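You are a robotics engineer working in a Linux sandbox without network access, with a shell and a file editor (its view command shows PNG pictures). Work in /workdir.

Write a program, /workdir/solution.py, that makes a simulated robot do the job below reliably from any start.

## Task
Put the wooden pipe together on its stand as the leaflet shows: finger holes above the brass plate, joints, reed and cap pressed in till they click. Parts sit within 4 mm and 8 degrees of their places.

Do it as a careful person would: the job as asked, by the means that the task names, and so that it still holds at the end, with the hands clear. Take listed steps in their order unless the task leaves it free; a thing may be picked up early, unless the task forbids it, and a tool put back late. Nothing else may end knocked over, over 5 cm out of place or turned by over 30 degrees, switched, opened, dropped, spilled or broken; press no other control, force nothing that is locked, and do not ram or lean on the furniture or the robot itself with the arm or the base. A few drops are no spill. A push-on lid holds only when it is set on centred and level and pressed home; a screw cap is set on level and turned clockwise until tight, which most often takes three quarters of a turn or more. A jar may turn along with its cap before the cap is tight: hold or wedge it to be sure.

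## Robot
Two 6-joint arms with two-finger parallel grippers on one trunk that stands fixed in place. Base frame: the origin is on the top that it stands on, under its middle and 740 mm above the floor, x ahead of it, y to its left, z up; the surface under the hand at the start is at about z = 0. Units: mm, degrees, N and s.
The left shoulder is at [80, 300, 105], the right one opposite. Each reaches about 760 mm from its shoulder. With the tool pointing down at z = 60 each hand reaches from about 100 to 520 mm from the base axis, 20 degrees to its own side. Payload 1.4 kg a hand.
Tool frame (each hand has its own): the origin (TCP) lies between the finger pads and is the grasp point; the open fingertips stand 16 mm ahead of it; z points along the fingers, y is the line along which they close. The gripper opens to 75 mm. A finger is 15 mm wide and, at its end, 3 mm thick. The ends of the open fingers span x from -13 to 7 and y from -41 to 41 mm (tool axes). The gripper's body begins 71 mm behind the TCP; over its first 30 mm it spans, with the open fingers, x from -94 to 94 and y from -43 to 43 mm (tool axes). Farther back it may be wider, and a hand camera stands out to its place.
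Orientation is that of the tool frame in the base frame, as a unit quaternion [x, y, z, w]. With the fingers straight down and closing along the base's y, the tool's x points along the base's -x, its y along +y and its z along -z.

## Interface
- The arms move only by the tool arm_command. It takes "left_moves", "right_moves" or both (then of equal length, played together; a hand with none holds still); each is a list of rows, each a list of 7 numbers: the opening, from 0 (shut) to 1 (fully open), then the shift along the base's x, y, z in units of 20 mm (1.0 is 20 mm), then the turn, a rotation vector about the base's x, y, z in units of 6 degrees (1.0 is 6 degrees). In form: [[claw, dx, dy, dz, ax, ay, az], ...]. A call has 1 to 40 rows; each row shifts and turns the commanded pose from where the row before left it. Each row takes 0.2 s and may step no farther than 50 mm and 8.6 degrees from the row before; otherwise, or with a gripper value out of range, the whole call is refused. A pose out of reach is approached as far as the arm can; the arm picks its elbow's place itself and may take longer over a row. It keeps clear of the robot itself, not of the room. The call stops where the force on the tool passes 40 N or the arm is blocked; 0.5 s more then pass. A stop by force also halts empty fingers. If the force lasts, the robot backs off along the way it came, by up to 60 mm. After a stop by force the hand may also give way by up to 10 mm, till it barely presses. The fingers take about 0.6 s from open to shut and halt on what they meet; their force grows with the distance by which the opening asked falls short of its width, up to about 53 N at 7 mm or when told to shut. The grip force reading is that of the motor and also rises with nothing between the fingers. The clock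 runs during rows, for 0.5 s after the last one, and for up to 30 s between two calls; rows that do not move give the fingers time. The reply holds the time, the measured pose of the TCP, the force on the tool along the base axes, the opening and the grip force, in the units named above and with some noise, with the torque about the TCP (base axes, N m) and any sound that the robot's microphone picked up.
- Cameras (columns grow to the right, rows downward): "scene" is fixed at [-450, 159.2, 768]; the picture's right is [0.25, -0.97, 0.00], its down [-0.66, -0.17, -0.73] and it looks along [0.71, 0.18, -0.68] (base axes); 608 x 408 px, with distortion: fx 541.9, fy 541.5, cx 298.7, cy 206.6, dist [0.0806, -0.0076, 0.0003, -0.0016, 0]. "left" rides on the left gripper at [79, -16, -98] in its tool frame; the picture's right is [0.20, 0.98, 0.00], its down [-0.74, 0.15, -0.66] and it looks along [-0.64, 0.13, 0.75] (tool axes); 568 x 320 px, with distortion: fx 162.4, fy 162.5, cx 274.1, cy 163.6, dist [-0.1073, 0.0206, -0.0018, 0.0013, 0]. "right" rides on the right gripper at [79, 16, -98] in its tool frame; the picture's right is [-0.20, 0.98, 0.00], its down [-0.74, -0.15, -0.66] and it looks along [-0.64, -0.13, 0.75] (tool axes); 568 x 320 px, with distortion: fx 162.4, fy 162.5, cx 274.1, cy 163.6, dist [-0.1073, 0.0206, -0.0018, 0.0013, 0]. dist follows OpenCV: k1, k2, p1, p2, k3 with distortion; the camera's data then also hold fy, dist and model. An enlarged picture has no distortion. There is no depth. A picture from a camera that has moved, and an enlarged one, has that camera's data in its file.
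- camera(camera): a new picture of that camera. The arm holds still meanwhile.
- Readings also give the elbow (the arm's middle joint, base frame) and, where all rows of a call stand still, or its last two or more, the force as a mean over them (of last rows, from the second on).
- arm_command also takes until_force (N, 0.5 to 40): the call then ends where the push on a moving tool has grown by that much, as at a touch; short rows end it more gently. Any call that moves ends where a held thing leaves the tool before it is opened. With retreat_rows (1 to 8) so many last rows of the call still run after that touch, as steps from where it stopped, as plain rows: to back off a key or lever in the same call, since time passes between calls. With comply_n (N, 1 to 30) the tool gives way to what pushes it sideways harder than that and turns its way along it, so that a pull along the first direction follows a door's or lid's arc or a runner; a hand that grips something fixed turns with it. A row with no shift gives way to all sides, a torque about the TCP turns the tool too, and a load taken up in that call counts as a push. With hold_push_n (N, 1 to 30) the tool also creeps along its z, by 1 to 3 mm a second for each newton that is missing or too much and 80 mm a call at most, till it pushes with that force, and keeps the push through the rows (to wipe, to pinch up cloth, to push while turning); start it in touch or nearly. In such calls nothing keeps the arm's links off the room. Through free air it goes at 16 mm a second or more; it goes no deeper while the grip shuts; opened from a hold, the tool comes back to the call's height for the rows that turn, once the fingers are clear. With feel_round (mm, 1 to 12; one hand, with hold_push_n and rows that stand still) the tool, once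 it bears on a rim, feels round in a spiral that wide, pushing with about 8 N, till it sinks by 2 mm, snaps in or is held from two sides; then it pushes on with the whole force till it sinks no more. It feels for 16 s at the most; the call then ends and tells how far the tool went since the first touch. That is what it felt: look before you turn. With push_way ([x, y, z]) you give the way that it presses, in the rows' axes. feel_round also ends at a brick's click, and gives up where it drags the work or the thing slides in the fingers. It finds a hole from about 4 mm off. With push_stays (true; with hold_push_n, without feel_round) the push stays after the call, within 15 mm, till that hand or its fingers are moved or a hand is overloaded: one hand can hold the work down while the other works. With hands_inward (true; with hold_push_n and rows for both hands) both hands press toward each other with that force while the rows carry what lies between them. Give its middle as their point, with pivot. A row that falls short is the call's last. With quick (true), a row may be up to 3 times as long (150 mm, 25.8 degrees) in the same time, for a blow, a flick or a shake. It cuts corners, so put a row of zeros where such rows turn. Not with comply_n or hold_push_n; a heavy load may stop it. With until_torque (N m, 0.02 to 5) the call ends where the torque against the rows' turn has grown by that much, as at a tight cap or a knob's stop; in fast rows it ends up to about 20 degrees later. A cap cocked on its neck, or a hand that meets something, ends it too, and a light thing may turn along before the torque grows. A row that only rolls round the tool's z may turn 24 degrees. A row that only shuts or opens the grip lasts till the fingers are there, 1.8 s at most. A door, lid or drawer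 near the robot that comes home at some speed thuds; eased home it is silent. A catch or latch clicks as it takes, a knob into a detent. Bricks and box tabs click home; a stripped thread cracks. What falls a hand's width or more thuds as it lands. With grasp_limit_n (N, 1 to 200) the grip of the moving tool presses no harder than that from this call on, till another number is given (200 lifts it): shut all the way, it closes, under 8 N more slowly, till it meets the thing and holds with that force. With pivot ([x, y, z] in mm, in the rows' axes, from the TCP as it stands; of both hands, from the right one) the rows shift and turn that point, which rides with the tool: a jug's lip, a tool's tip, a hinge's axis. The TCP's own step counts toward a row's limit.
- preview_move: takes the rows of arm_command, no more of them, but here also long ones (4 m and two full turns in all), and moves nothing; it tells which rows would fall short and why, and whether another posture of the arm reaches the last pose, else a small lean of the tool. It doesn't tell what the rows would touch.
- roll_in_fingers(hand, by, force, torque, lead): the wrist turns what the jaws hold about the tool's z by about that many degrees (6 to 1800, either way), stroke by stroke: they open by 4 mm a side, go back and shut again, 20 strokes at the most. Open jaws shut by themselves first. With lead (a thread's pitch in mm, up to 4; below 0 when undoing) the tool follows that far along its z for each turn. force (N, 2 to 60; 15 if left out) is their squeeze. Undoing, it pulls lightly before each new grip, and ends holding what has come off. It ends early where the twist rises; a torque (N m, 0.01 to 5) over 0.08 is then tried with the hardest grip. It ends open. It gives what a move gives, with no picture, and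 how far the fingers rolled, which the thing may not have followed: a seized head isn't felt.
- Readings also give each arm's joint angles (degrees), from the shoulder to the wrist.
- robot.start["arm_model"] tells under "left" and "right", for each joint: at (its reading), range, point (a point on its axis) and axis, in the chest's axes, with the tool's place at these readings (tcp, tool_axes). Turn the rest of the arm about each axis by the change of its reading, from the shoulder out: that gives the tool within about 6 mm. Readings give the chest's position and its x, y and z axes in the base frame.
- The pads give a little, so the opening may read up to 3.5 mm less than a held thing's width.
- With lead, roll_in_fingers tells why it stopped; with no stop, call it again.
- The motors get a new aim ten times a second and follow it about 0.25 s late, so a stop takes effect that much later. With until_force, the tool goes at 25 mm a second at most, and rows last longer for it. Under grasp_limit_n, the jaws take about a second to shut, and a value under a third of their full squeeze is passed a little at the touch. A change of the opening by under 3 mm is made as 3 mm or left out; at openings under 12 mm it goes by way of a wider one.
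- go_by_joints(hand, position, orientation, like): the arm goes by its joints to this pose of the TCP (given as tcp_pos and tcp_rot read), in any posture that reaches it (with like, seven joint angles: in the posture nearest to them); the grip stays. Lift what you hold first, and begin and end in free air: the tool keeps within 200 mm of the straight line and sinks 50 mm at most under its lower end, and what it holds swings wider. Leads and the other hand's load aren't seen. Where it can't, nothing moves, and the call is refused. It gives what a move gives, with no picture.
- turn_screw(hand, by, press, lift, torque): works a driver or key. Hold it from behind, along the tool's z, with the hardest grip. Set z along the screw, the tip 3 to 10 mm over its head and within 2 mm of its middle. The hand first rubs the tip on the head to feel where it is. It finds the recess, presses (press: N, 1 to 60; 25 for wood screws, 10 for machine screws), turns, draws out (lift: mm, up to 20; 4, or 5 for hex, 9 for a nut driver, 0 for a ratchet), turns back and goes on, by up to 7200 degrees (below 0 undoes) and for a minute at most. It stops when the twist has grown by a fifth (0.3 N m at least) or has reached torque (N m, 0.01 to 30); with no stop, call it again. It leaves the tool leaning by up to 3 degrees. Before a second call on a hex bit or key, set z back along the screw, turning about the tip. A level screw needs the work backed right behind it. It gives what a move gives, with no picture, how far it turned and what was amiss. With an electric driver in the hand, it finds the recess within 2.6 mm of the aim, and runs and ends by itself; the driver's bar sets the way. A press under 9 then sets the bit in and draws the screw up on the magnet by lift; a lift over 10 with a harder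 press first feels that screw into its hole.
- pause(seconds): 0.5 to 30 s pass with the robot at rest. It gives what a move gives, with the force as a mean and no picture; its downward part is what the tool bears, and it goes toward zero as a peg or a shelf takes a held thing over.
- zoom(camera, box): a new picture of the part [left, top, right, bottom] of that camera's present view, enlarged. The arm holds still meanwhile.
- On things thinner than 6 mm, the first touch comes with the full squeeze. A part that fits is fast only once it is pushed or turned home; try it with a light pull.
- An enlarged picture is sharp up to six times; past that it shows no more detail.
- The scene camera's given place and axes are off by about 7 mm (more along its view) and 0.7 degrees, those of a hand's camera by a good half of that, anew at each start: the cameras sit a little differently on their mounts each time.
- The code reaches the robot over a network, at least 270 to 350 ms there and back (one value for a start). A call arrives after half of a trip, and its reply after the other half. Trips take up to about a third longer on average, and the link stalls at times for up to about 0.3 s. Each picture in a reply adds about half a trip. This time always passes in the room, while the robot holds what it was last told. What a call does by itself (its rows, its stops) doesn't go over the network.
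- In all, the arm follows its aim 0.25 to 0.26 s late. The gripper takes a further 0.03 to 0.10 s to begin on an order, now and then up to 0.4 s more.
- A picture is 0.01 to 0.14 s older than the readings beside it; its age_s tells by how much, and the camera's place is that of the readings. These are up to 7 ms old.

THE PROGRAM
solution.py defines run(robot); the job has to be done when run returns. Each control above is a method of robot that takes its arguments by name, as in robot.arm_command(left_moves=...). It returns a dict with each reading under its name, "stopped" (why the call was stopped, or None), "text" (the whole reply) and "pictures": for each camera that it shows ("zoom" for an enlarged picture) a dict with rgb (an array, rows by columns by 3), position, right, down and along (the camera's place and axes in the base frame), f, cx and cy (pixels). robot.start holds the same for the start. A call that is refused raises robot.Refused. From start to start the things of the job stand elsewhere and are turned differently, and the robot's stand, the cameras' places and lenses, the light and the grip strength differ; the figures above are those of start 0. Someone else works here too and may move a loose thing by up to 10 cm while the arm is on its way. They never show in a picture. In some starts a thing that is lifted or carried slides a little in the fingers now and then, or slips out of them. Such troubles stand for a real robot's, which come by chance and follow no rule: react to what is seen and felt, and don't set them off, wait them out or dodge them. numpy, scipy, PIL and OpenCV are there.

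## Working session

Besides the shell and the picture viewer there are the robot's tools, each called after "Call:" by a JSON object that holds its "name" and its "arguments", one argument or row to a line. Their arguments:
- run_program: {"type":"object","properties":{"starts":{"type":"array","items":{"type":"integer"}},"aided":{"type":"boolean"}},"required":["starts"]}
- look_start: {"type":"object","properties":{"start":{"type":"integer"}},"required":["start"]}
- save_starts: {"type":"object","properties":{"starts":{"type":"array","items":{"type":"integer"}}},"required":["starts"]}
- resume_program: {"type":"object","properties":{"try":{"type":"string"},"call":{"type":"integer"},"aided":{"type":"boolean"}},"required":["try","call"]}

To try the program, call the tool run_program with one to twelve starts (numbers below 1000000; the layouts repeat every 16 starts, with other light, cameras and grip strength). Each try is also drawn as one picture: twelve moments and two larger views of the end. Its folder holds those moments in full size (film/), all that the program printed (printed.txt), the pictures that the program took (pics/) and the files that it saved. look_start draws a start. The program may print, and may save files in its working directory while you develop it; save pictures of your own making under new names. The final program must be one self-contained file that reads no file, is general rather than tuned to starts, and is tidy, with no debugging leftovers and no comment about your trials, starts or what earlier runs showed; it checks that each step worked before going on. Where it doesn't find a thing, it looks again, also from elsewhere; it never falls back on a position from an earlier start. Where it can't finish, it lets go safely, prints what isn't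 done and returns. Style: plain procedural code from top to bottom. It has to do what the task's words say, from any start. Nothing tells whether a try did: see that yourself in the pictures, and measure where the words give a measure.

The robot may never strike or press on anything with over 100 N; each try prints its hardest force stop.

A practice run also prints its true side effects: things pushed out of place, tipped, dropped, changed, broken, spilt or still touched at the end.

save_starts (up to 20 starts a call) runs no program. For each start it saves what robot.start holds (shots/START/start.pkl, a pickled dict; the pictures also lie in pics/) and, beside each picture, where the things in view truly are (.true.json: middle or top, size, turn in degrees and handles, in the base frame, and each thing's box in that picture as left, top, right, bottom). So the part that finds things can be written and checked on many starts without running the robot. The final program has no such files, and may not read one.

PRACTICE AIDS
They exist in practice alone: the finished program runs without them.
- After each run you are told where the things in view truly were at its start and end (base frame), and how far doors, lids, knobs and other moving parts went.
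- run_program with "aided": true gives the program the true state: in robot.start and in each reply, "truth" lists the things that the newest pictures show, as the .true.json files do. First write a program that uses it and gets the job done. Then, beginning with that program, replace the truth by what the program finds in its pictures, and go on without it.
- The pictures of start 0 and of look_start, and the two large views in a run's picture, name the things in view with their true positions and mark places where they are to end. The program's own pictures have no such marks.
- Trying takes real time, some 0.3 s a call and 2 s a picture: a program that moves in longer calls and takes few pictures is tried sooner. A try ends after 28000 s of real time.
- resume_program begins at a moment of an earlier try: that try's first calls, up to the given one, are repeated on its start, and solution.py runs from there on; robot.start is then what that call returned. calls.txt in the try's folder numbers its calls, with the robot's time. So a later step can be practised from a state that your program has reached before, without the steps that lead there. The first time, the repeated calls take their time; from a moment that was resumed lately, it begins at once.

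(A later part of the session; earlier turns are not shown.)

```bash
cd /workdir && cat src/k_close.py src/l_grasp.py
```

```text
# ---------------------------------------------------------------- looking closely

def quality(fit):
    return fit.score + fit.grain if fit and fit.count > 20 else 0


def loose_fit(w, pic, name, T):
    spot = spot_of(w, name)
    slack = np.minimum(spot.slack, [5, 5, 5, 10, 10, 10])
    return fit_outline(w, pic, name, *expect(w, pic, new_spot(name, T, slack, spot.held)))


def recheck(w, pic, name):
    """Finds a thing again that may have shifted a little; false if it does not show there."""
    spot = spot_of(w, name)
    expected, spread = expect(w, pic, spot)
    near, far = fit_outline(w, pic, name, expected, spread), loose_fit(w, pic, name, spot.pose)
    fit = far if quality(far) > quality(near) + 0.1 else near
    if quality(fit) < 0.8:
        dbg('recheck', name, 'hand' if pic.by_hand else 'scene', 'FAIL', quality(near), quality(far), fit and fit.count)  #DEV
        return False
    miss = fit.offset - gap(expected, fit.about)
    surprise = miss @ np.linalg.solve(spread + np.linalg.inv(fit.information), miss)
    before = place_of(w, name)  #DEV
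    if surprise > 20:
        note(w, name, spot.pose, spot.slack, spot.held)
    keep(w, name, fit)
    adjust(w)
    dbg('recheck', name, 'hand' if pic.by_hand else 'scene', quality(near), quality(far), fit.count, 'surprise', surprise, gap(place_of(w, name), before))  #DEV
    return True


def check(w, names, points=None):
    """Looks at things with the hand's camera and, if it can, the scene's; true if each shows in one."""
    seen = set()
    for name in names[:1] if points is not None else names:
        region = corners_of(w, name, 8) if points is None else points
        for camera in (w.hand, "scene"):
            eye = camera_of(w, w.joints, camera != "scene")
            lens = w.lenses[camera]
            at = carry(inverse(eye), region)
            inside = (np.abs(at[:, :2]) < at[:, 2:] * [lens["cx"], lens["cy"]] / lens["f"]).all(1)
            if camera != "scene" or np.mean(inside & in_sight(w, name, region, eye[:3, 3], w.joints, w.opening)) > 0.2:
                pic = picture(w, region, camera)
                seen |= {other for other in ([name] if points is None else names) if recheck(w, pic, other)}
    return seen >= set(names)


def choose_twin(w, name, pics):
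    """Settles which way round a nearly symmetric thing is."""
    if name not in TWINS or not pics:
        return
    spot = spot_of(w, name)
    fits = [[loose_fit(w, pic, name, spot.pose @ twin) for pic in pics] for twin in TWINS[name]]
    merits = [sum(quality(fit) + colour_match(pic, name, fit.seen, 1) for fit, pic in zip(row, pics) if fit)
              for row in fits]
    best = int(np.argmax(merits))
    dbg('twins', name, ' '.join('%.2f' % m for m in merits))  #DEV
    if best:
        note(w, name, spot.pose @ TWINS[name][best], spot.slack, spot.held)
        for fit in fits[best]:
            if quality(fit) > 0.8:
                keep(w, name, fit)
        adjust(w)


def spin_estimate(w, name, angle):
    spot, spin = spot_of(w, name), turn(Z, angle)
    spot.pose, spot.guess = spot.pose @ spin, spot.guess @ spin
    for fit in w.sightings:
        if fit.spot == w.things[name]:
            fit.about = fit.about @ spin


def find_holes(w, pic, name):
    """Turns the estimate of a joint to where its finger holes show; false if they don't."""
    fit = fit_outline(w, pic, name, *expect(w, pic, spot_of(w, name)))
    if quality(fit) < 0.8:
        return False
    camera, angles = camera_of(w, pic.joints, pic.by_hand), np.arange(0, 360, 1.0)
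    spots = turn(Z, angles[:, None]) @ shift(0, -np.array(HOLES[name])[:, 0], np.array(HOLES[name])[:, 1])
    disc = ring(2.2, 0, 8)[:, [0, 2, 1]]
    points = carry(spots, np.r_[disc, disc / 2, disc / 2 + 7 * UP, disc / 2 - 7 * UP])
    uv = pixels(pic, carry(fit.seen, points.reshape(-1, 3))).reshape(points.shape[:-1] + (2,))
    light = np.log(sample(pic.tones, uv)[..., 0] + 10)
    contrast = np.minimum(light[..., 16:24].mean(-1), light[..., 24:].mean(-1)) - light[..., :16].mean(-1)
    centres = spots[..., :3, 3]
    facing = (unit(inverse(fit.seen)[:3, 3] - centres) * -spots[..., :3, 1]).sum(-1)
    shown = in_sight(w, name, carry(camera @ fit.seen, centres.reshape(-1, 3)), camera[:3, 3],
                     pic.joints, pic.opening).reshape(facing.shape)
    shown &= (facing > 0.2) & within(pic, uv).all(-1)
    dark = (contrast * shown).sum(1) / np.maximum(shown.sum(1), 2)
    k = dark.argmax()
    dbg('holes', name, k, dark[k], facing[k].mean(), shown[k].sum())  #DEV
    if dark[k] < 0.6 or facing[k].mean() < 0.35:
        if dark[k] < 0.3 and (shown[0] * facing[0]).mean() > 0.55:
            w.faced.discard(name)
        return False
    around = np.arange(-20, 21)
    angle = k + np.average(around, weights=np.maximum(dark[(k + around) % 360] - 0.6 * dark[k], 0))
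    spin_estimate(w, name, angle)
    w.faced.add(name)
    dbg('holes at', wrap(angle), 'yaw', bearing(place_of(w, name)[:3, 0]), 'stand', bearing(place_of(w, "stand")[:3, 0]))  #DEV
    return True


def inspect(w, name, elevation=55):
    """Looks at a thing from two sides; false if it is not where it was."""
    pics, azimuth = [], bearing(w.base[:3, 3] - middle_of(w, name))
    for side in (-50, 50):
        target = middle_of(w, name)
        if go_look(w, target, 130 + SHAPES[name].size, from_side(target, azimuth + side, elevation)):
            pic = picture(w, corners_of(w, name, 12))
            if recheck(w, pic, name):
                pics.append(pic)
                if name in HOLES:
                    find_holes(w, pic, name)
    choose_twin(w, name, pics)
    if name == "reed" and len(pics) == 2:
        w.faced.add(name)
    return bool(pics)


def forget(w, name):
    w.last_seen[name] = middle_of(w, name)
    w.faced.discard(name)
    del w.things[name]


def locate(w, name):
    """Makes sure where a loose thing is, searching for it if it has gone."""
    for _ in range(4):
        if name not in w.things:
            search(w, [name], w.last_seen.get(name, w.base[:3, 3]), 120, 14, dropped=name in w.handled)
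        if name in w.things:
            if inspect(w, name):
                return True
            forget(w, name)
    return False
# ---------------------------------------------------------------- grasping

AZIMUTHS = np.arange(0, 360, 10)
BACK, SPARE = 45, 16  # the fingers come from so far back, so much wider than the part


def grasps(name, spins):
    """Tool poses in a part's frame: a row for each direction round it, a column for each style."""
    tilt, height, roll = grid(np.arange(0, 121, 7.5), HOLDS[name].heights, [0, 180])
    x, z = HOLDS[name].pinch
    return shift(0, 0, height) @ aim(np.asarray(spins)[:, None], tilt) @ turn(Z, roll) @ shift(-x, 0, -z)


def ease(w, name, T, grips, rise, any_side=False):
    """How well the hand can come, take a part at T and rise, for each grasp; -inf where it can't."""
    trial = SimpleNamespace(**{**vars(w), "things": dict(w.things), "spots": list(w.spots)})
    note(trial, name, T, ON_PIPE)
    tools = T @ grips
    joints = joints_for(w, np.array([tools, tools @ shift(0, 0, -BACK), shift(0, 0, rise) @ tools]))
    play = leeway(joints).min(0)
    reached, out = play > 3, np.full(play.shape, -np.inf)
    if reached.any():
        joints = joints[:, reached]
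        gaps = clearance(trial, joints.reshape(-1, 6), HOLDS[name].width + SPARE)
        tips, rest = np.reshape(gaps, (2, 3, -1)).min(1)
        cost = 2 * np.exp(-play[reached] / 10) + np.exp(-tips / 2) + 3 * np.exp(-rest / 6) + np.abs(joints[0, :, 4]) / 150
        for posture in w.refused:
            cost += 2 * np.exp(-np.linalg.norm(joints[1:] - posture, axis=2).min(0) / 25)
        out[reached] = np.where((tips > -0.5) & (rest > 3), -cost, -np.inf)
    if name == "reed" and not any_side:  # fingers that come steeply down have to close across its flat side
        askew = 1 - np.abs(grips[..., 1, 1])
        out -= np.where((grips[..., 2, 0] < 0.7) & (askew > 0.25), np.inf, 0.2 * askew)
    return out


def strength(w, tools):
    """Merit of tool poses for pressing down: the joints give little, and their aims stay in range."""
    joints = joints_for(w, tools)
    give = deflection(w, joints, -UP)
    merit = sum(0.4 * (leeway(joints + force * give) > 0) for force in range(16, 41, 4)) - 2.8
    return merit - np.nan_to_num(np.abs(give).sum(-1))


def spins_for(T):
    """From where a part can be taken: all round if it stands, else from above."""
    return AZIMUTHS if abs(T[2, 2]) > 0.7 else [bearing(-T[2, :3])]


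def holding(w, name):
    return -5 < w.opening - HOLDS[name].width < 3


def take(w, name, grip):
    """Closes the fingers on a part, after a last look; false if it has moved or is not between them."""
    before = place_of(w, name)
    set_fingers(w, HOLDS[name].width + SPARE)
    if not travel(w, joints_for(w, before @ grip @ shift(0, 0, -BACK))) or not check(w, [name]):
        return False
    tool = place_of(w, name) @ grip
    if np.abs(gap(tool, before @ grip)).max() > 8:
        return False
    if straight(w, tool @ shift(0, 0, -BACK + 12)) and reach(w, tool):
        set_fingers(w, 0, grasp_limit_n=HOLDS[name].squeeze)
        dbg('gripped', w.opening, gap(true_tool(w, w.joints), tool))  #DEV
        if holding(w, name):
            held = inverse(true_tool(w, w.joints)) @ place_of(w, name)
            note(w, name, shift(0, -carry(held, [UP * HOLDS[name].heights[0]])[0, 1], 0) @ held, IN_HAND, held=True)
            w.handled.add(name)
            return True
    back_off(w, name)
    return False


def back_off(w, name):
    set_fingers(w, HOLDS[name].width + SPARE)
    straight(w, true_tool(w, w.joints) @ shift(0, 0, -BACK), 6)


def yaw_of(T):
    return bearing(T[..., :3, 0])


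def wished_yaw(w, name):
    """The thick joint has to face as the stand does, and what it carries as it does."""
    return yaw_of(place_of(w, "thick joint" if name in RACKED else "stand"))


def facing_error(w, name, yaw):
    """How far a part with that yaw has yet to turn."""
    return wrap(wished_yaw(w, name) - yaw, 180 if name == "reed" else 360)


def place_for(w, name, height, yaw=0):
    """The part upright at a height over the foot of what it goes on."""
    under = place_of(w, STEPS[name].on)
    top = carry(under, [UP * SHAPES[STEPS[name].on].height])[0]
    return shift(*top[:2], under[2, 3] + height) @ turn(Z, yaw)


def room_for(w, name, places):
    corners = SHAPES[name].corners
    return room_about(w, placed(places, np.c_[corners, np.zeros(len(corners))]), [name]).min(-1)


def free_places(w, name, T):
    """The part resting as at T, at clear places between those where things have stood."""
    form, count = SHAPES[name], 400
    corners = w.table[w.random.integers(len(w.table), size=(count, 3))]
    x, y = (w.random.dirichlet([1, 1, 1], count)[..., None] * corners).sum(1).T
    T = shift(*-carry(T, [form.middle])[0, :2], -carry(T, form.corners)[:, 2].min()) @ T
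    places = shift(x, y, 0) @ turn(Z, w.random.uniform(0, 360, count)) @ T
    return places[room_for(w, name, places) > 30]


def plan_carry(w, name):
    """The best grasp, and either the yaw that the part gets on the pipe or a better place to take it from."""
    T, rule = place_of(w, name), STEPS[name]
    spins = spins_for(T)
    grips = grasps(name, spins)
    taking = ease(w, name, T, grips, 40)
    seated = place_for(w, name, rule.seat, wished_yaw(w, name))
    putting = ease(w, name, seated, grasps(name, AZIMUTHS), rule.entry - rule.seat + 20)
    putting -= 0.4 * np.abs(grips[0, :, 2, 2] + 0.85) + 0.5 * (grips[0, :, 2, 0] > 0.1)
    if rule.clicks and name not in HOLES:
        putting += strength(w, seated @ grasps(name, AZIMUTHS))
    yaws = wished_yaw(w, name) + AZIMUTHS - np.array(spins)[:, None]
    merit = taking[:, None] + putting
    if name in w.faced:
        errors = np.abs(facing_error(w, name, yaws))[..., None]
        merit -= np.sqrt(errors) / 20 + 0.6 * (errors > 1) * (name in RACKED)
    i, j, k = np.unravel_index(merit.argmax(), merit.shape)
    dbg('plan', name, merit.max(), 'pick', taking[i, k], 'put', putting[j, k], 'spin', spins[i], 'az', AZIMUTHS[j], 'tilt', np.degrees(np.arccos(-grips[0, k, 2, 2])), 'roll', k % 2 * 180, 'h', HOLDS[name].heights[k // 2 % len(HOLDS[name].heights)], 'feasible', np.isfinite(taking).sum(), np.isfinite(putting).sum())  #DEV
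    if np.isfinite(merit.max()):
        return SimpleNamespace(grip=grips[i, k], yaw=yaws[i, j], relay=None)
    best, plan = -np.inf, None
    for place in free_places(w, name, T)[:60 if len(spins) == 1 else 8]:
        there = ease(w, name, place, grips, 40)
        merit = taking + there + (there + putting.max(0)).max()
        if merit.max() > best:
            best, plan = merit.max(), SimpleNamespace(grip=grips.reshape(-1, 4, 4)[merit.argmax()], relay=place)
    dbg('relay', best, plan and plan.relay)  #DEV
    return plan
```

```bash
cd /workdir && cat src/m_fit.py src/z_run.py
```

```text
# ---------------------------------------------------------------- fitting the parts

def height_of(w, name):
    return place_of(w, name)[2, 3] - place_of(w, STEPS[name].on)[2, 3]


def tool_for(w, name, height, yaw, aside=(0, 0)):
    return shift(*aside, 0) @ place_for(w, name, height, yaw) @ inverse(spot_of(w, name).pose)


def line_up(w, name, yaw, height):
    """Brings the held part exactly over its place."""
    on = STEPS[name].on
    for _ in range(5):
        rim = place_for(w, name, SHAPES[on].height)
        if not holding(w, name) or not check(w, [name, on], carry(rim, sleeve(22, -16, 26 + height - SHAPES[on].height))):
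            return False
        tool = tool_for(w, name, height, yaw)
        miss = np.linalg.norm(gap(tool, true_tool(w, w.joints))[:2])
        dbg('miss', gap(tool, true_tool(w, w.joints)))  #DEV
        if not reach(w, tool, 4):
            return False
        if miss < 1.5:
            break
    return miss < 4


def bear_down(w, most, depth):
    """Pushes straight down, harder and harder, till a click, a force or a depth. The soft joints get aims to suit."""
    start, trim, clicked = true_tool(w, w.joints), solve_joints(w.aimed, w.base) - w.joints, set(w.clicked)
    goal, rest = w.joints, w.force[2]
    for force in np.arange(2.5, 1.5 * most, 2.5):
        aim_at = goal + trim + deflection(w, goal, -force * UP)
        done = leeway(aim_at) > -2 and command(w, [aim_at], 4)
        sunk, load = start[2, 3] - true_tool(w, w.joints)[2, 3], w.force[2] - np.clip(rest, -2, 2)
        goal = joints_for(w, shift(0, 0, -sunk) @ start)
        trim += (goal - w.joints) * [0.2, 0.2, 0.2, 0.6, 0.6, 0.6]
        dbg('bear', force, gap(true_tool(w, w.joints), start), 'F', w.force, 'w', w.opening, done)  #DEV
        if not done or w.clicked > clicked or sunk - FLEX * load > depth or load > most + 2:
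            break
    eased = joints_for(w, shift(0, 0, -sunk + 0.5 * FLEX * max(load, 0)) @ start)
    command(w, np.linspace(solve_joints(w.aimed, w.base), eased, 5)[1:], 4)
    dbg('eased', gap(true_tool(w, w.joints), start), 'F', w.force)  #DEV


def lower(w, tool):
    """Lets the hand straight down to a pose, or till the part meets something."""
    left, lead = true_tool(w, w.joints)[2, 3] - tool[2, 3], 0.8 * lag(w)
    while left > 0.5:
        lead[2] = np.clip(0.6 * lag(w)[2], -2.5, 2.5)
        done = command(w, [joints_for(w, shift(0, 0, max(left - 3.5, 0)) @ tool)], 2, lead)
        before, left = left, true_tool(w, w.joints)[2, 3] - tool[2, 3]
        dbg('lower', gap(true_tool(w, w.joints), tool), 'F', w.force)  #DEV
        if not done or before - left < 1 or w.force[2] > 8:
            break


def insert(w, name, yaw):
    """Sets the held part into or onto its place, as far as it goes lightly."""
    rule = STEPS[name]
    rim = SHAPES[rule.on].height
    if rule.entry > rim + 1 and not (line_up(w, name, yaw, rule.entry + 6)
                                     and straight(w, tool_for(w, name, rim + 6, yaw), 3, until_force=8)):
        return False
    for aside in np.r_[[[0, 0]] * 2, ring(1.2, 0, 4)[:, :2], ring(2.2, 0, 6)[:, :2]]:
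        if not line_up(w, name, yaw, rim + 6):
            return False
        reach(w, tool_for(w, name, rim + 1.5, yaw, aside), 3, 0.35)
        lower(w, tool_for(w, name, rule.seat, yaw, aside))
        if height_of(w, name) > rule.seat + 1.5:
            bear_down(w, 3, height_of(w, name) - rule.seat)
        dbg('inserted', name, height_of(w, name), aside)  #DEV
        if height_of(w, name) < rim - 4:
            return True
        straight(w, tool_for(w, name, rim + 6, yaw), 4)
    return False


def press_home(w, name):
    """Presses the held part in till it clicks."""
    if name not in w.clicked:
        set_fingers(w, 0, grasp_limit_n=60)
        bear_down(w, 32, height_of(w, name) - STEPS[name].seat + 4)


def leave_on_pipe(w, name):
    """Lets go of a part on the pipe. It can't be lower than its seat, however far the fingers slid."""
    note(w, name, shift(0, 0, max(0, STEPS[name].seat - height_of(w, name))) @ place_of(w, name), ON_PIPE)
    back_off(w, name)


def set_down(w, name, T):
    """Puts the held part down gently at T, on the table or in the rack."""
    if not travel(w, joints_for(w, shift(0, 0, 40) @ T @ inverse(spot_of(w, name).pose))) or not holding(w, name):
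        return
    check(w, [name])
    tool = T @ inverse(spot_of(w, name).pose)
    reach(w, shift(0, 0, 22 if name in RACKED else 6) @ tool, 5)
    lower(w, shift(0, 0, -1) @ tool)
    note(w, name, T, ON_TABLE)
    back_off(w, name)


def bring(w, name, plan):
    """Carries a part from where it lies to the pipe, or else to where it is easier to take."""
    rule = STEPS[name]
    if not take(w, name, plan.grip):
        return
    origin = place_of(w, name)
    if origin[2, 2] < 0.7 and name in HOLES:
        w.faced.discard(name)  # a lying joint may have rolled
    straight(w, shift(0, 0, 40) @ true_tool(w, w.joints), 6)
    if holding(w, name):
        check(w, [name])
        if plan.relay is not None:
            set_down(w, name, plan.relay)
        elif (travel(w, joints_for(w, tool_for(w, name, rule.entry + 20, plan.yaw))) and holding(w, name)
              and check(w, [name]) and insert(w, name, plan.yaw)):
            if name == "cap" or (name == "reed" and abs(facing_error(w, name, plan.yaw)) < 3):
                press_home(w, name)
            leave_on_pipe(w, name)
    if spot_of(w, name).held and holding(w, name):
        straight(w, shift(0, 0, max(0, rule.entry + 20 - height_of(w, name)) * on_pipe(w, name, 50)) @ true_tool(w, w.joints), 4)
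        for T in [origin, *free_places(w, name, origin)[:20]]:
            if spot_of(w, name).held and holding(w, name):
                set_down(w, name, T)
    if spot_of(w, name).held:
        if holding(w, name):
            raise RuntimeError("There is no clear way to put the " + name + " down.")
        print("The", name, "slipped out of the fingers.")
        forget(w, name)


def make_room(w):
    """Sets a stand that is too near the arm for it to get over the pipe a little farther out."""
    T = place_of(w, "stand")
    outward = T[:3, 3] - w.base[:3, 3]
    if np.hypot(*outward[:2]) > 235:
        return
    turns = np.arange(-50, 51, 10)
    places = shift(*(42 * turn(Z, bearing(outward) + turns)[:, :3, 0]).T) @ T
    gaps = room_for(w, "stand", places)
    place = places[np.argmax(np.minimum(gaps, 25) + 60 * np.cos(np.radians(turns)) - 1000 * (gaps < 6))]
    grips = grasps("stand", AZIMUTHS).reshape(-1, 4, 4)
    merit = ease(w, "stand", T, grips, 15) + ease(w, "stand", place, grips, 15) + 2 * strength(w, T @ grips)
    dbg('room', gaps, merit.max(), place)  #DEV
    if gaps.max() >= 6 and np.isfinite(merit.max()) and take(w, "stand", grips[merit.argmax()]):
        held = inverse(spot_of(w, "stand").pose)
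        if straight(w, shift(0, 0, 12) @ T @ held, 3):
            reach(w, shift(0, 0, 12) @ place @ held, 4)
        now = place_of(w, "stand")
        now[2, 3] = 0
        lower(w, now @ held)
        note(w, "stand", shift(*now[:3, 3]) @ turn(Z, yaw_of(now)), ON_TABLE)
        back_off(w, "stand")
    locate(w, "stand")


def measure_facing(w, name):
    """Looks at an upright joint from round about till it is known which way it faces."""
    if name not in HOLES:
        return name in w.faced
    target = middle_of(w, name)
    near = bearing(w.base[:3, 3] - target)
    joints = [joint for joint in HOLES if joint == name or (joint in w.things and on_pipe(w, joint) and on_pipe(w, name))]
    for side in [yaw_of(place_of(w, name)) - 90] * (name in w.faced) + [near, near + 100, near - 100]:
        if go_look(w, target, 170, from_side(target, side, 20)):
            for joint in joints:
                for camera in (w.hand, "scene"):
                    pic = picture(w, corners_of(w, joint, 8), camera)
                    if recheck(w, pic, joint) and find_holes(w, pic, joint):
                        break
        if name in w.faced:
            return True
    return False


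def stroke(w, name, angle):
    """Turns an upright part where it stands, by the angle or by as much of it as the arm can."""
    T = place_of(w, name)
    grips = grasps(name, AZIMUTHS)
    each, merit, merits = ease(w, name, T, grips, 0, any_side=True), ease(w, name, T, grips, 0), []
    for count in range(1, int(abs(angle) // 10) + 2):
        merit = np.minimum(merit, np.roll(each, -count * int(np.sign(angle)), 0))
        merits.append(merit + min(10 * count, abs(angle)) / 40 + 1.5 * (10 * count > abs(angle) - 1))
    count, i, k = np.unravel_index(np.argmax(merits), np.shape(merits))
    angle = np.clip(angle, -10 * (count + 1), 10 * (count + 1))
    dbg('stroke', angle, np.max(merits), 'az', AZIMUTHS[i], 'tilt', np.degrees(np.arccos(-grips[0, k, 2, 2])))  #DEV
    if not np.isfinite(np.max(merits)) or not take(w, name, grips[i, k]):
        return False
    axis = shift(*middle_of(w, name))
    tools = axis @ turn(Z, np.linspace(0, angle, int(abs(angle) / 3) + 3)) @ inverse(axis) @ true_tool(w, w.joints)
    if command(w, joints_for(w, tools), lead=0.5 * lag(w)):
        home_in(w, tools[-1])
    dbg('turned', gap(true_tool(w, w.joints), tools[-1]), 'F', w.force)  #DEV
    note(w, name, place_of(w, name), ON_PIPE)
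    back_off(w, name)
    if name in w.clicked:
        for other in w.clicked - {name}:
            spin_estimate(w, other, angle)
    return True


def face(w, name):
    """Turns a joint on the pipe till its finger holes are over the plate, or the reed till its flat side is."""
    for _ in range(10):
        if name not in w.faced or abs(facing_error(w, name, yaw_of(place_of(w, name)))) < 30:
            measure_facing(w, name)
        error = facing_error(w, name, yaw_of(place_of(w, name))) if name in w.faced else 100
        dbg('facing error', error)  #DEV
        if abs(error) < 2.5:
            return True
        if not stroke(w, name, error) and name == "reed":
            break
    return False


def press(w, name):
    """Takes a part that sits loosely on the pipe and presses it in."""
    T, grips = place_of(w, name), grasps(name, AZIMUTHS)
    merit = ease(w, name, T, grips, 0) + strength(w, T @ grips)
    i, k = np.unravel_index(merit.argmax(), merit.shape)
    dbg('press', merit.max(), 'az', AZIMUTHS[i], 'tilt', np.degrees(np.arccos(-grips[0, k, 2, 2])))  #DEV
    if np.isfinite(merit.max()) and take(w, name, grips[i, k]):
        press_home(w, name)
        leave_on_pipe(w, name)


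def on_pipe(w, name, play=25):
    """Whether a part is thought to be upright on the pipe, no more than play above its seat."""
    if name not in w.things or STEPS[name].on not in w.things:
        return False
    T = place_of(w, name)
    miss = gap(T, place_for(w, name, STEPS[name].seat))
    return np.linalg.norm(miss[:2]) < 8 and -4 < miss[2] < play and T[2, 2] > 0.95


def fetch(w, name):
    """Finds a part and brings it to the pipe. A part in the rack is first turned there, so that it arrives facing right."""
    for _ in range(8):
        if not locate(w, name):
            return
        racked = name in RACKED and place_of(w, name)[2, 2] > 0.7
        if on_pipe(w, name):
            return
        if racked and name not in w.faced and not measure_facing(w, name) and stroke(w, name, 120):
            continue
        plan = plan_carry(w, name)
        if plan and racked and plan.relay is None and name in w.faced:
            error = facing_error(w, name, plan.yaw)
            if abs(error) > 1 and stroke(w, name, error):
                continue
        if plan:
            bring(w, name, plan)
        if on_pipe(w, name):
            return


def fit_part(w, name):
    """One step of the leaflet, tried till it is seen to be done."""
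    w.part, rule = name, STEPS[name]
    for _ in range(7):
        if not on_pipe(w, name):
            fetch(w, name)
            if not on_pipe(w, name):
                return False
        if not inspect(w, name, 20):
            forget(w, name)
            continue
        dbg('on pipe', name, gap(place_of(w, name), place_for(w, name, rule.seat))[:3], 'tilt', np.degrees(np.arccos(min(place_of(w, name)[2, 2], 1))))  #DEV
        if on_pipe(w, name, 2.5) and (name in w.clicked or not rule.clicks):
            return True
        if on_pipe(w, name) and rule.clicks and (name == "cap" or face(w, name) or name == "reed"):
            press(w, name)
    return False
# ---------------------------------------------------------------- the job

def begin(robot, hand):
    """All that is known at the start, for working with one hand."""
    start, other = robot.start, {"left": "right", "right": "left"}[hand]
    bases = {"left": shift(60, 300, 105), "right": shift(60, -300, 105)}
    cameras = {name: pose(Rotation.from_matrix(np.array([p["right"], p["down"], p["along"]]).T).as_matrix(),
                          p["position"]) for name, p in start["pictures"].items()}
    w = SimpleNamespace(
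        robot=robot, hand=hand, base=bases[hand], aimed=tool_read(start, hand), claw=1.0, clicked=set(), part=None, refused=[],
        mount=inverse(tool_read(start, hand)) @ cameras[hand], scene=cameras["scene"], errors=ERRORS,
        spread=np.diag(ERROR_SPREAD ** 2), spots=[], things={}, sightings=[], faced=set(), handled=set(), last_seen={}, floor=120, margin=20,
        lenses=start["pictures"], random=np.random.default_rng(0))
    take_reading(w, start)
    chain = frames(solve_joints(tool_read(start, other), bases[other]), bases[other])
    w.idle = np.r_[placed(chain[-1], finger_balls(75)), body_balls(w, chain)]
    ends = (w.idle[:, :3] - w.idle[:, 3:]).min(0) * [1, 1, 0], (w.idle[:, :3] + w.idle[:, 3:]).max(0)
    w.idle_box = block(np.column_stack(grid(*np.transpose(ends))))
    return w


def survey(robot):
    """Chooses the hand that the things lie before, calibrates it and finds them all."""
    for hand in ("left", "right"):
        w = begin(robot, hand)
        pic = picture(w, camera="scene")
        discover(w, pic, ["leaflet", "stand", "rack", "bell"], np.array([300, 0, 0]), 750)
        centre = np.mean([carry(place_of(w, name), [[0, -300 * (name == "leaflet"), 0]])[0] for name in w.things]
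                         or [w.base[:3, 3] + [250, 0, 0]], axis=0)
        if centre[1] * w.base[1, 3] > 0:
            break
    straight(w, shift(0, 0, 150 - true_tool(w, w.joints)[2, 3]) @ true_tool(w, w.joints), 15)
    if search(w, ["leaflet", "stand"], centre, 250, 20):
        calibrate(w, 8)
        for _ in range(3):
            w.floor = 0 if search(w, SHAPES, centre, 300, 20) else 70
            for name in [name for name in w.things if name != "leaflet" and spot_of(w, name).views < 2]:
                if not inspect(w, name):
                    forget(w, name)
    w.floor, w.margin = 0, 15
    w.table = np.array([middle_of(w, name)[:2] for name in w.things if name != "leaflet"])
    return w


def run(robot):
    w, undone = survey(robot), list(STEPS)
    try:
        if "stand" in w.things:
            make_room(w)
        while "stand" in w.things and undone and fit_part(w, undone[0]):
            undone.pop(0)
        if not undone and not face(w, "thick joint"):
            undone.append("finger holes over the plate")
    except (RuntimeError, robot.Refused) as trouble:
        print(trouble)
    print("Not done: " + ", ".join(undone) + "." if undone else "The pipe is together.")
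    return w  #DEV
```

```bash
cd /workdir && cat src/d_outline.py src/e_picture.py src/f_estimate.py src/g_find.py
```

```text
# ---------------------------------------------------------------- outlines

def behind_lathe(profile, points, eye):
    ray = eye - points
    length = np.linalg.norm(ray, axis=1, keepdims=True)
    ray = ray / length
    (r, h), (dr, dh) = profile.T, (np.roll(profile, -1, 0) - profile).T
    dh = np.where(np.abs(dh) < 1e-3, 1e-3, dh)
    start, rate = (points[:, 2:] - h) / dh, ray[:, 2:] / dh
    radius, growth = r + dr * start, dr * rate
    a = (ray[:, :2] ** 2).sum(1, keepdims=True) - growth ** 2
    b = (ray[:, :2] * points[:, :2]).sum(1, keepdims=True) - radius * growth
    square = b * b - a * ((points[:, :2] ** 2).sum(1, keepdims=True) - radius ** 2)
    t = (np.multiply.outer([1, -1], np.sqrt(np.abs(square))) - b) / np.where(np.abs(a) < 1e-12, 1e-12, a)
    return ((square > 0) & (t > 1.5) & (t < length) & (np.abs(start + rate * t - 0.5) <= 0.5)).any((0, 2))


def behind_block(planes, points, eye):
    rate = unit(eye - points) @ planes[:, :3].T
    t = -(points @ planes[:, :3].T + planes[:, 3]) / np.where(np.abs(rate) < 1e-9, 1e-9, rate)
    enter, leave = np.where(rate < 0, t, -1e9).max(1), np.where(rate >= 0, t, 1e9).min(1)
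    return (leave > np.maximum(enter, 0) + 0.7) & (enter < np.linalg.norm(eye - points, axis=1))


def behind_solids(solids, points, eye):
    hidden = np.zeros(len(points), bool)
    for solid in solids:
        if "profile" in solid:
            hidden |= behind_lathe(solid["profile"], points, eye)
        elif "planes" in solid:
            hidden |= behind_block(solid["planes"], points, eye)
    return hidden


def behind_balls(balls, points, eye):
    """For each point and ball, whether the ball hides the point."""
    offset, ray = balls[:, :3] - eye, points - eye
    along = np.clip(ray @ offset.T / (ray ** 2).sum(1, keepdims=True), 0, 1)
    return ((along[..., None] * ray[:, None] - offset) ** 2).sum(2) < balls[:, 3] ** 2


def dotted(starts, ends, step):
    """Points along straight lines, with their directions."""
    counts = np.maximum(1, (np.linalg.norm(ends - starts, axis=1) / step).astype(int))
    line = np.repeat(np.arange(len(counts)), counts)
    share = (np.arange(counts.sum()) - (np.cumsum(counts) - counts)[line] + 0.5) / counts[line]
    return starts[line] + (ends - starts)[line] * share[:, None], unit(ends - starts)[line]


def lathe_edges(profile, eye, step):
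    following = np.roll(profile, -1, 0)
    normals = unit(following - profile)[:, ::-1] * [1, -1]
    distance, facing = np.hypot(*eye[:2]) + 1e-6, np.arctan2(eye[1], eye[0])
    edges = []
    for (r, h), (r2, h2), normal, before in zip(profile, following, normals, np.roll(normals, 1, 0)):
        cosine = (r - normal[1] / normal[0] * (eye[2] - h)) / distance if normal[0] > 0.05 else 1
        if abs(cosine) < 1:
            angle = facing + np.arccos(cosine) * np.array([1, -1])
            out = np.c_[np.cos(angle), np.sin(angle), [0, 0]]
            edges.append(dotted(out * r + UP * h, out * r2 + UP * h2, step))
        if r > 0:
            rim = ring(r, h, max(8, int(2 * np.pi * r / step)))
            view = np.c_[rim[:, :2] @ eye[:2] / r - r, eye[2] - rim[:, 2]]
            first, second = view @ before > 0, view @ normal > 0
            convex = before[0] * normal[1] > before[1] * normal[0]
            keep = (first & second & (before @ normal < 0.75)) | ((first ^ second) & convex)
            edges.append((rim[keep], np.cross(UP, rim[keep]) / r))
    return edges


def outline(name, eye, step):
    """Points on the edges of a thing that show from eye (in its frame), and the edges' directions."""
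    edges = []
    for solid in SHAPES[name].solids:
        if "profile" in solid:
            edges += lathe_edges(solid["profile"], eye, step)
        elif "border" in solid:
            if unit(eye - solid["border"][0])[2] > 0.2:
                edges.append(dotted(solid["border"][:-1], solid["border"][1:], step))
        else:
            ridges = solid["ridges"]
            first, second = ridges[:, 6:10] @ [*eye, 1] > 0, ridges[:, 10:] @ [*eye, 1] > 0
            sharp = (ridges[:, 6:9] * ridges[:, 10:13]).sum(1) < 0.5
            ridges = ridges[(first ^ second) | (first & second & sharp)]
            edges.append(dotted(ridges[:, :3], ridges[:, 3:6], step))
    points, directions = (np.concatenate(part) for part in zip(*edges))
    shown = ~behind_solids(SHAPES[name].solids, points, eye)
    return points[shown], directions[shown]
# ---------------------------------------------------------------- pictures

TONES = np.array([[1 / 3, 1 / 3, 1 / 3], [1.2, -1.2, 0], [0.6, 0.6, -1.2]], np.float32)


def read_picture(w, raw, by_hand):
    """An undistorted picture with its edge maps and the posture it was taken in."""
    axes = np.array([raw["right"], raw["down"], raw["along"]]).T
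    given = pose(Rotation.from_matrix(axes).as_matrix(), raw["position"])
    joints = solve_joints(given @ inverse(w.mount), w.base) if by_hand else w.joints
    tones = cv2.GaussianBlur(raw["rgb"].astype(np.float32) @ TONES.T, (0, 0), 0.8)
    dx, dy = cv2.Sobel(tones, -1, 1, 0) / 8, cv2.Sobel(tones, -1, 0, 1) / 8
    grain = np.dstack([(dx * dx - dy * dy).sum(2), (2 * dx * dy).sum(2)])
    grain /= np.linalg.norm(grain, axis=2, keepdims=True) + 40
    return SimpleNamespace(rgb=raw["rgb"], tones=tones, grain=cv2.GaussianBlur(grain, (0, 0), 1.2), focal=raw["f"],
                           centre=np.array([raw["cx"], raw["cy"]]), by_hand=by_hand, joints=joints,
                           opening=w.opening, colours=None)


def camera_of(w, joints, by_hand=True):
    by_hand = np.asarray(by_hand)[..., None, None]
    return np.where(by_hand, true_tool(w, joints) @ moved(w.mount, w.errors[MOUNT]), moved(w.scene, w.errors[SCENE]))


def pixels(pic, points):
    """Where points of the camera's frame show."""
    return points[..., :2] / np.maximum(points[..., 2:], 1e-3) * pic.focal + pic.centre


def within(pic, uv, border=3):
    return ((uv > border) & (uv < np.array(pic.rgb.shape[1::-1]) - 1 - border)).all(-1)


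def sample(image, uv):
    flat = np.clip(uv, -1e4, 1e4).reshape(-1, 2).astype(np.float32)
    rows = np.resize(flat, (len(flat) // 1024 + 1, 1024, 2))
    values = cv2.remap(image, rows, None, cv2.INTER_LINEAR).reshape(rows.shape[0] * 1024, -1)
    return values[:len(flat)].reshape(uv.shape[:-1] + image.shape[2:])


def in_sight(w, name, points, eye, joints, opening):
    """Which points of a thing are hidden neither by the robot nor by other things."""
    balls = robot_balls(w, joints, opening)
    hidden = behind_balls(balls[np.linalg.norm(balls[:, :3] - eye, axis=1) > balls[:, 3] + 15], points, eye).any(1)
    for other in w.things:
        T, form = place_of(w, other), SHAPES[other]
        if other != name and behind_balls(np.c_[carry(T, [form.middle]), form.size], points, eye).any():
            hidden |= behind_solids(form.solids, carry(inverse(T), points), carry(inverse(T), [eye])[0])
    return ~hidden


def robot_balls(w, joints, opening):
    chain = true_frames(w, joints)
    return np.r_[placed(chain[-1], finger_balls(opening)), body_balls(w, chain), w.idle] + [0, 0, 0, 1.5]


def shown_edges(w, pic, name, seen):
    """The outline of a thing whose pose in the camera's frame is seen, and the share of it that shows."""
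    camera = camera_of(w, pic.joints, pic.by_hand)
    step = max(3 * np.linalg.norm(seen[:3, 3]) / pic.focal, SHAPES[name].size / 30)
    points, directions = outline(name, inverse(seen)[:3, 3], step)
    keep = within(pic, pixels(pic, carry(seen, points)))
    keep[keep] = in_sight(w, name, carry(camera @ seen, points[keep]), camera[:3, 3], pic.joints, pic.opening)
    return points[keep], directions[keep], keep.sum() / max(len(keep), 1)


def edges_in_picture(pic, seen, points, directions):
    """Pixels and normals of edge points."""
    uv = pixels(pic, carry(seen, points))
    return uv, unit(pixels(pic, carry(seen, points + 0.05 * directions)) - uv)[..., ::-1] * [1, -1]


def grain_match(pic, uv, normals):
    """How well the picture's edges run along an outline."""
    doubled = np.stack([normals[..., 0] ** 2 - normals[..., 1] ** 2, 2 * normals.prod(-1)], -1)
    return (sample(pic.grain, uv) * doubled).sum(-1).mean(-1)


def nearest_edges(pic, uv, normals, reach):
    """The offset along each normal to the likeliest edge, and a weight for it."""
    steps = np.arange(-reach - 2, reach + 3)
    line = uv[:, None] + normals[:, None] * steps[:, None]
    aside = normals[:, None, ::-1] * [1.5, -1.5]
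    tones = sample(pic.tones, np.array([line - aside, line, line + aside])).mean(0)
    slope = np.linalg.norm(tones[:, 2:] - tones[:, :-2], axis=2) / 2
    here, steps = slope[:, 1:-1], steps[2:-2]
    merit = (here >= slope[:, :-2]) * (here >= slope[:, 2:]) * here / (here + 12) * np.exp(-(steps / reach) ** 2)
    best, row = merit.argmax(1), np.arange(len(uv))
    a, b, c = (slope[row, best + k] for k in range(3))
    offsets = steps[best] + np.clip(0.5 * (a - c) / np.minimum(a - 2 * b + c, -1e-6), -0.5, 0.5)
    return offsets, (merit[row, best] > 0) * within(pic, uv) * b * b / (b * b + 16)


def slide(pic, seen, uv, normals, reach):
    """Swings a pose about the camera to where its outline matches best."""
    steps = np.arange(-(reach // 2), reach // 2 + 1) * 2.0
    shifts = np.column_stack(grid(steps, steps))
    every = len(uv) // 120 + 1
    merit = grain_match(pic, uv[::every] + shifts[:, None], normals[::every])
    best = shifts[np.argmax(merit * (1 - 0.15 * (shifts ** 2).sum(1) / reach ** 2))]
    rays = unit(np.c_[(uv.mean(0) + [[0, 0], best] - pic.centre) / pic.focal, [1, 1]])
    return pose(Rotation.from_rotvec(np.cross(*rays)).as_matrix(), [0, 0, 0]) @ seen


def fit_outline(w, pic, name, expected, spread, farthest=60):
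    """Fits a thing's outline, from its expected pose in the camera's frame and that pose's covariance."""
    seen, form = expected, SHAPES[name]
    points, directions, share = shown_edges(w, pic, name, seen)
    if len(points) < 14:
        return None
    middle = carry(seen, points).mean(0)
    about_middle = lever(middle - seen[:3, 3])
    swim = np.r_[np.eye(2), [-middle[:2] / middle[2]]].T @ about_middle[:3] * pic.focal / middle[2]
    reach = int(min(3 * np.sqrt(np.linalg.eigvalsh(swim @ spread @ swim.T)[-1]), farthest))
    if reach > 5:
        seen = slide(pic, seen, *edges_in_picture(pic, seen, points, directions), reach)
    prior = np.linalg.inv(spread)
    for k, reach in enumerate([8, 8, 6] * (reach > 10) + [5, 4, 3, 3, 2, 2, 2]):
        if k % 3 == 1:
            points, directions, share = shown_edges(w, pic, name, seen)
            if len(points) < 14:
                return None
        uv, normals = edges_in_picture(pic, seen, points, directions)
        offsets, weights = nearest_edges(pic, uv, normals, reach)
        at = carry(seen, points)
        slopes = np.c_[normals, -(normals * at[:, :2]).sum(1) / at[:, 2]] * pic.focal / at[:, 2:]
        slopes = np.c_[slopes, np.radians(np.cross(at - seen[:3, 3], slopes))]
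        step, pull = np.zeros(6), prior @ gap(expected, seen)
        for _ in range(3):
            trust = weights / (1 + ((offsets - slopes @ step) / (0.35 * reach)) ** 2) / reach
            information = slopes.T @ (slopes * trust[:, None])
            step = np.linalg.solve(information + prior, slopes.T @ (trust * offsets) + pull)
        before, seen = seen, moved(seen, step)
    middle, distance = at.mean(0), np.linalg.norm(at.mean(0))
    depth = unit(middle) * distance * (0.004 + 0.3 / np.linalg.norm(uv.std(0)))
    floor = np.diag([(0.1 + 0.001 * distance) ** 2] * 3 + [0.4 ** 2] * 3) * (50 if form.size > 200 else 1)
    floor[:3, :3] += np.outer(depth, depth)
    back = lever(before[:3, 3] - middle)
    information += 1e-4 * np.eye(6)
    return SimpleNamespace(
        seen=seen, about=before, offset=np.linalg.solve(information, slopes.T @ (trust * offsets)),
        information=np.linalg.inv(np.linalg.inv(information) + back @ floor @ back.T), share=share, count=len(uv),
        score=np.mean(weights * (np.abs(offsets - slopes @ step) < 1)), grain=grain_match(pic, uv, normals),
        joints=pic.joints, by_hand=pic.by_hand)
# ---------------------------------------------------------------- where everything is

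def new_spot(name, T, slack, held=False):
    """An estimate of a thing's pose, unsure by slack; a held thing's pose is in the tool's frame."""
    arm = lever(-T[:3, :3] @ SHAPES[name].middle)
    spin = np.r_[0, 0, 0, T[:3, 2]] * SHAPES[name].turned  # an outline tells nothing of this turn
    root = arm @ (np.eye(6) - np.outer(spin, spin)) @ np.diag(slack)
    spread = root @ root.T + 0.1 * np.outer(spin, spin)
    return SimpleNamespace(pose=T, guess=T, slack=slack, spread=spread, prior=np.linalg.inv(spread), held=held,
                           coupling=np.zeros((6, len(ERRORS))), views=0)


def note(w, name, T, slack, held=False):
    """Starts a fresh estimate of a thing's pose."""
    w.spots.append(new_spot(name, T, slack, held))
    w.things[name] = len(w.spots) - 1


def spot_of(w, name):
    return w.spots[w.things[name]]


def place_of(w, name):
    spot = spot_of(w, name)
    return true_tool(w, w.joints) @ spot.pose if spot.held else spot.pose


def predict(w, joints, by_hand, poses, held):
    """Poses in the camera's frame, with their slopes by the calibration and by the poses themselves."""
    chain, camera = true_frames(w, joints), camera_of(w, joints, by_hand)
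    by_hand, held = (np.asarray(flag, float)[..., None, None] for flag in (by_hand, held))
    tool = chain[..., -1, :, :]
    thing = np.where(held, tool @ poses, poses)
    at = thing[..., :3, 3]
    by_arm = np.concatenate([joint_twists(chain, at) @ bend_terms(joints), lever(at - w.base[:3, 3])], -1)
    by_camera = lever(at - camera[..., :3, 3])
    slopes = [by_arm * (held - by_hand), -by_hand * by_camera @ axes_of(tool), (by_hand - 1) * by_camera]
    to_camera = flip(axes_of(camera))
    return (inverse(camera) @ thing, to_camera @ np.concatenate(slopes, -1),
            to_camera @ np.where(held, axes_of(tool), np.eye(6)))


def expect(w, pic, spot):
    """A thing's pose in the camera's frame, and its covariance."""
    seen, by_errors, by_pose = predict(w, pic.joints, pic.by_hand, spot.pose, spot.held)
    by_errors = by_errors - by_pose @ spot.coupling
    spread = by_errors @ w.spread @ by_errors.T + by_pose @ spot.spread @ by_pose.T
    return seen, spread + np.diag([0.5] * 3 + [0.4] * 3) ** 2


def adjust(w):
    """Robust least squares over all sightings, for the calibration and all poses."""
    if not w.sightings:
        return
    index, joints, by_hand, about, offset, information = (
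        np.array([getattr(s, key) for s in w.sightings])
        for key in ("spot", "joints", "by_hand", "about", "offset", "information"))
    poses, guesses, priors, held = (
        np.array([getattr(s, key) for s in w.spots]) for key in ("pose", "guess", "prior", "held"))
    count = len(ERRORS)
    for tolerance in (1000, 60, 15, 15):
        seen, by_errors, by_pose = predict(w, joints, by_hand, poses[index], held[index])
        miss = (offset - gap(seen, about))[..., None]
        slopes = np.concatenate([by_errors, by_pose, miss], -1)
        sums = np.zeros((len(poses), count + 7, count + 7))
        np.add.at(sums, index, flip(slopes) @ (information / (1 + flip(miss) @ information @ miss / tolerance)) @ slopes)
        own = np.linalg.inv(sums[:, count:-1, count:-1] + priors)
        coupling = own @ sums[:, count:-1, :count]
        pull = sums[:, count:-1, -1:] + priors @ gap(guesses, poses)[..., None]
        shared = (sums[:, :count, :count] - sums[:, :count, count:-1] @ coupling).sum(0)
        w.spread = np.linalg.inv(shared + np.diag(ERROR_SPREAD ** -2.0))
        step = w.spread @ ((sums[:, :count, -1:] - flip(coupling) @ pull).sum(0)[:, 0]
                           + (ERRORS - w.errors) / ERROR_SPREAD ** 2)
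        w.errors = w.errors + step
        poses = moved(poses, (own @ pull)[..., 0] - coupling @ step)
    for spot, *values in zip(w.spots, poses, own, coupling):
        spot.pose, spot.spread, spot.coupling = values
# ---------------------------------------------------------------- finding things

def shades(pic):
    """Brightness, redness and yellowness of each pixel, as logarithms and against the table's."""
    logs = np.log(cv2.GaussianBlur(pic.rgb.astype(np.float32), (0, 0), 1.0) + 12)
    values = logs @ np.array([[1 / 3, 1 / 3, 1 / 3], [1, -1, 0], [0, 1, -1]], np.float32).T
    few = values[::4, ::4].reshape(-1, 3)
    wood = few[(np.abs(few[:, 1] - 0.2) < 0.12) & (np.abs(few[:, 2] - 0.24) < 0.16)]
    return values - (np.median(wood, 0) if len(wood) > 200 else [np.median(few[:, 0]), 0.2, 0.24])


def colour_maps(pic):
    """For each colour, the chance that a pixel has it rather than the table's or another."""
    if pic.colours is None:
        values = shades(pic)
        odds = {name: (1 + np.square((values - np.float32(mean)) / np.float32(spread)).sum(2) / 10) ** -6.5
                / np.float32(np.prod(spread)) for name, (mean, spread) in COLOURS.items()}
        pic.colours = {name: odds[name] / (odds[name] + odds["table"] * (name != "table") + 4) for name in odds}
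        ink = cv2.morphologyEx(values[..., 0], cv2.MORPH_BLACKHAT, np.ones((9, 9))) > 0.5
        pic.colours["white"] *= np.minimum(1, 40 * cv2.GaussianBlur(np.float32(ink), (0, 0), 16))
    return pic.colours


def free_pixels(w, pic, name):
    """A mask without the robot and without the other things that are known."""
    to_camera = inverse(camera_of(w, pic.joints, pic.by_hand))
    mask = np.ones(pic.rgb.shape[:2], np.float32)
    for ball in placed(to_camera, robot_balls(w, pic.joints, pic.opening)):
        if ball[2] > ball[3] + 15:
            cv2.circle(mask, pixels(pic, ball[:3]).astype(int).tolist(), int(ball[3] * pic.focal / ball[2]), 0, -1)
    for other in w.things:
        corners = carry(to_camera @ place_of(w, other), SHAPES[other].corners)
        corners = corners[corners[:, 2] > 10]
        if other != name and not (other == "rack" and name in RACKED) and len(corners):
            cv2.fillConvexPoly(mask, cv2.convexHull(pixels(pic, corners).astype(np.int32)), 0)
    return mask


def colour_match(pic, name, seen, mask):
    """How well a pose has the thing's colours inside and the table's around it."""
    form, maps = SHAPES[name], colour_maps(pic)

    def mean(image, points):
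        return sample(image * mask, pixels(pic, carry(seen, points))).mean(-1)

    colour, points = form.paint[0]
    match = mean(maps[colour], points) * (0.4 + 0.6 * mean(maps["table"] * (1 - maps[colour]), form.halo)
                                          - 0.4 * mean(maps[colour], form.halo))
    for colour, points in form.paint[1:]:
        match = match * (0.6 + 0.4 * mean(maps[colour], points))
    return match


def proposals(w, pic, name, rest, centre, radius, mask):
    """The few poses within radius of centre at which the colours fit best."""
    form, to_camera = SHAPES[name], inverse(camera_of(w, pic.joints, pic.by_hand))
    colour, points = form.paint[0]
    anchor = carry(rest, points[len(points) // 2:])[0]
    step, far = np.clip(form.size / 12, 2.5, 15), radius + form.size
    places = patch(*(np.arange(c - far, c + far, step) for c in centre[:2]), anchor[2])
    places = places[sample(colour_maps(pic)[colour] * mask, pixels(pic, carry(to_camera, places))) > 0.5]
    round_about = rest[2, 2] > 0.9 and form.turned
    yaws = np.arange(0, 360, 60 if round_about else 6 if form.size > 200 else 15)
    poses = pose(np.eye(3), places)[:, None] @ turn(Z, yaws) @ shift(*-anchor) @ rest
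    poses = poses.reshape(-1, 4, 4)
    middles = carry(poses, [form.middle])[:, 0]
    keep = np.linalg.norm(middles[:, :2] - centre[:2], axis=1) < radius
    keep &= within(pic, pixels(pic, carry(to_camera, middles)), 8)
    poses, middles = poses[keep], middles[keep]
    match = np.concatenate([colour_match(pic, name, to_camera @ part, mask)
                            for part in np.array_split(poses, len(poses) // 20000 + 1)])
    best = []
    while len(match) and match.max() > 0.15 and len(best) < (16 if form.size > 200 else 4):
        k = match.argmax()
        best.append(poses[k])
        alike = round_about | ((poses[:, :3, :3] * poses[k, :3, :3]).sum((1, 2)) > 2.7)
        match[alike & (np.linalg.norm(middles - middles[k], axis=1) < min(form.size / 2, 40))] = 0
    return best


def seek(w, pic, name, centre, radius, rests):
    """The best fit of a thing that rests within radius of centre, with its merit; or None."""
    mask, camera, form = free_pixels(w, pic, name), camera_of(w, pic.joints, pic.by_hand), SHAPES[name]
    slack = [3 + form.size / 20] * 2 + [0.5, 0.5, 0.5, 10]

    def fitted(T):
        fit = fit_outline(w, pic, name, *expect(w, pic, new_spot(name, T, slack)), farthest=12)
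        if fit and fit.share > (0.6 if form.size > 60 or name in RACKED else 0.8):
            fit.colour = colour_match(pic, name, fit.seen, mask)
            fit.merit = fit.score + fit.grain + 0.7 * fit.colour
            middle = carry(camera @ fit.seen, [form.middle])[0]
            yaw = gap(camera @ fit.seen, T)[5]
            fit.pose = shift(*middle[:2], 0) @ turn(Z, yaw) @ shift(*-carry(T, [form.middle])[0, :2], 0) @ T
            return fit
        return None

    fits = [fitted(T) for rest in rests for T in proposals(w, pic, name, rest, centre, radius, mask)]
    for _ in range(2):
        fits = sorted(filter(None, fits), key=lambda fit: -fit.merit)
        fits += [fitted(fit.pose) for fit in fits[:2]]
    return max(filter(None, fits), key=lambda fit: fit.merit, default=None)
```

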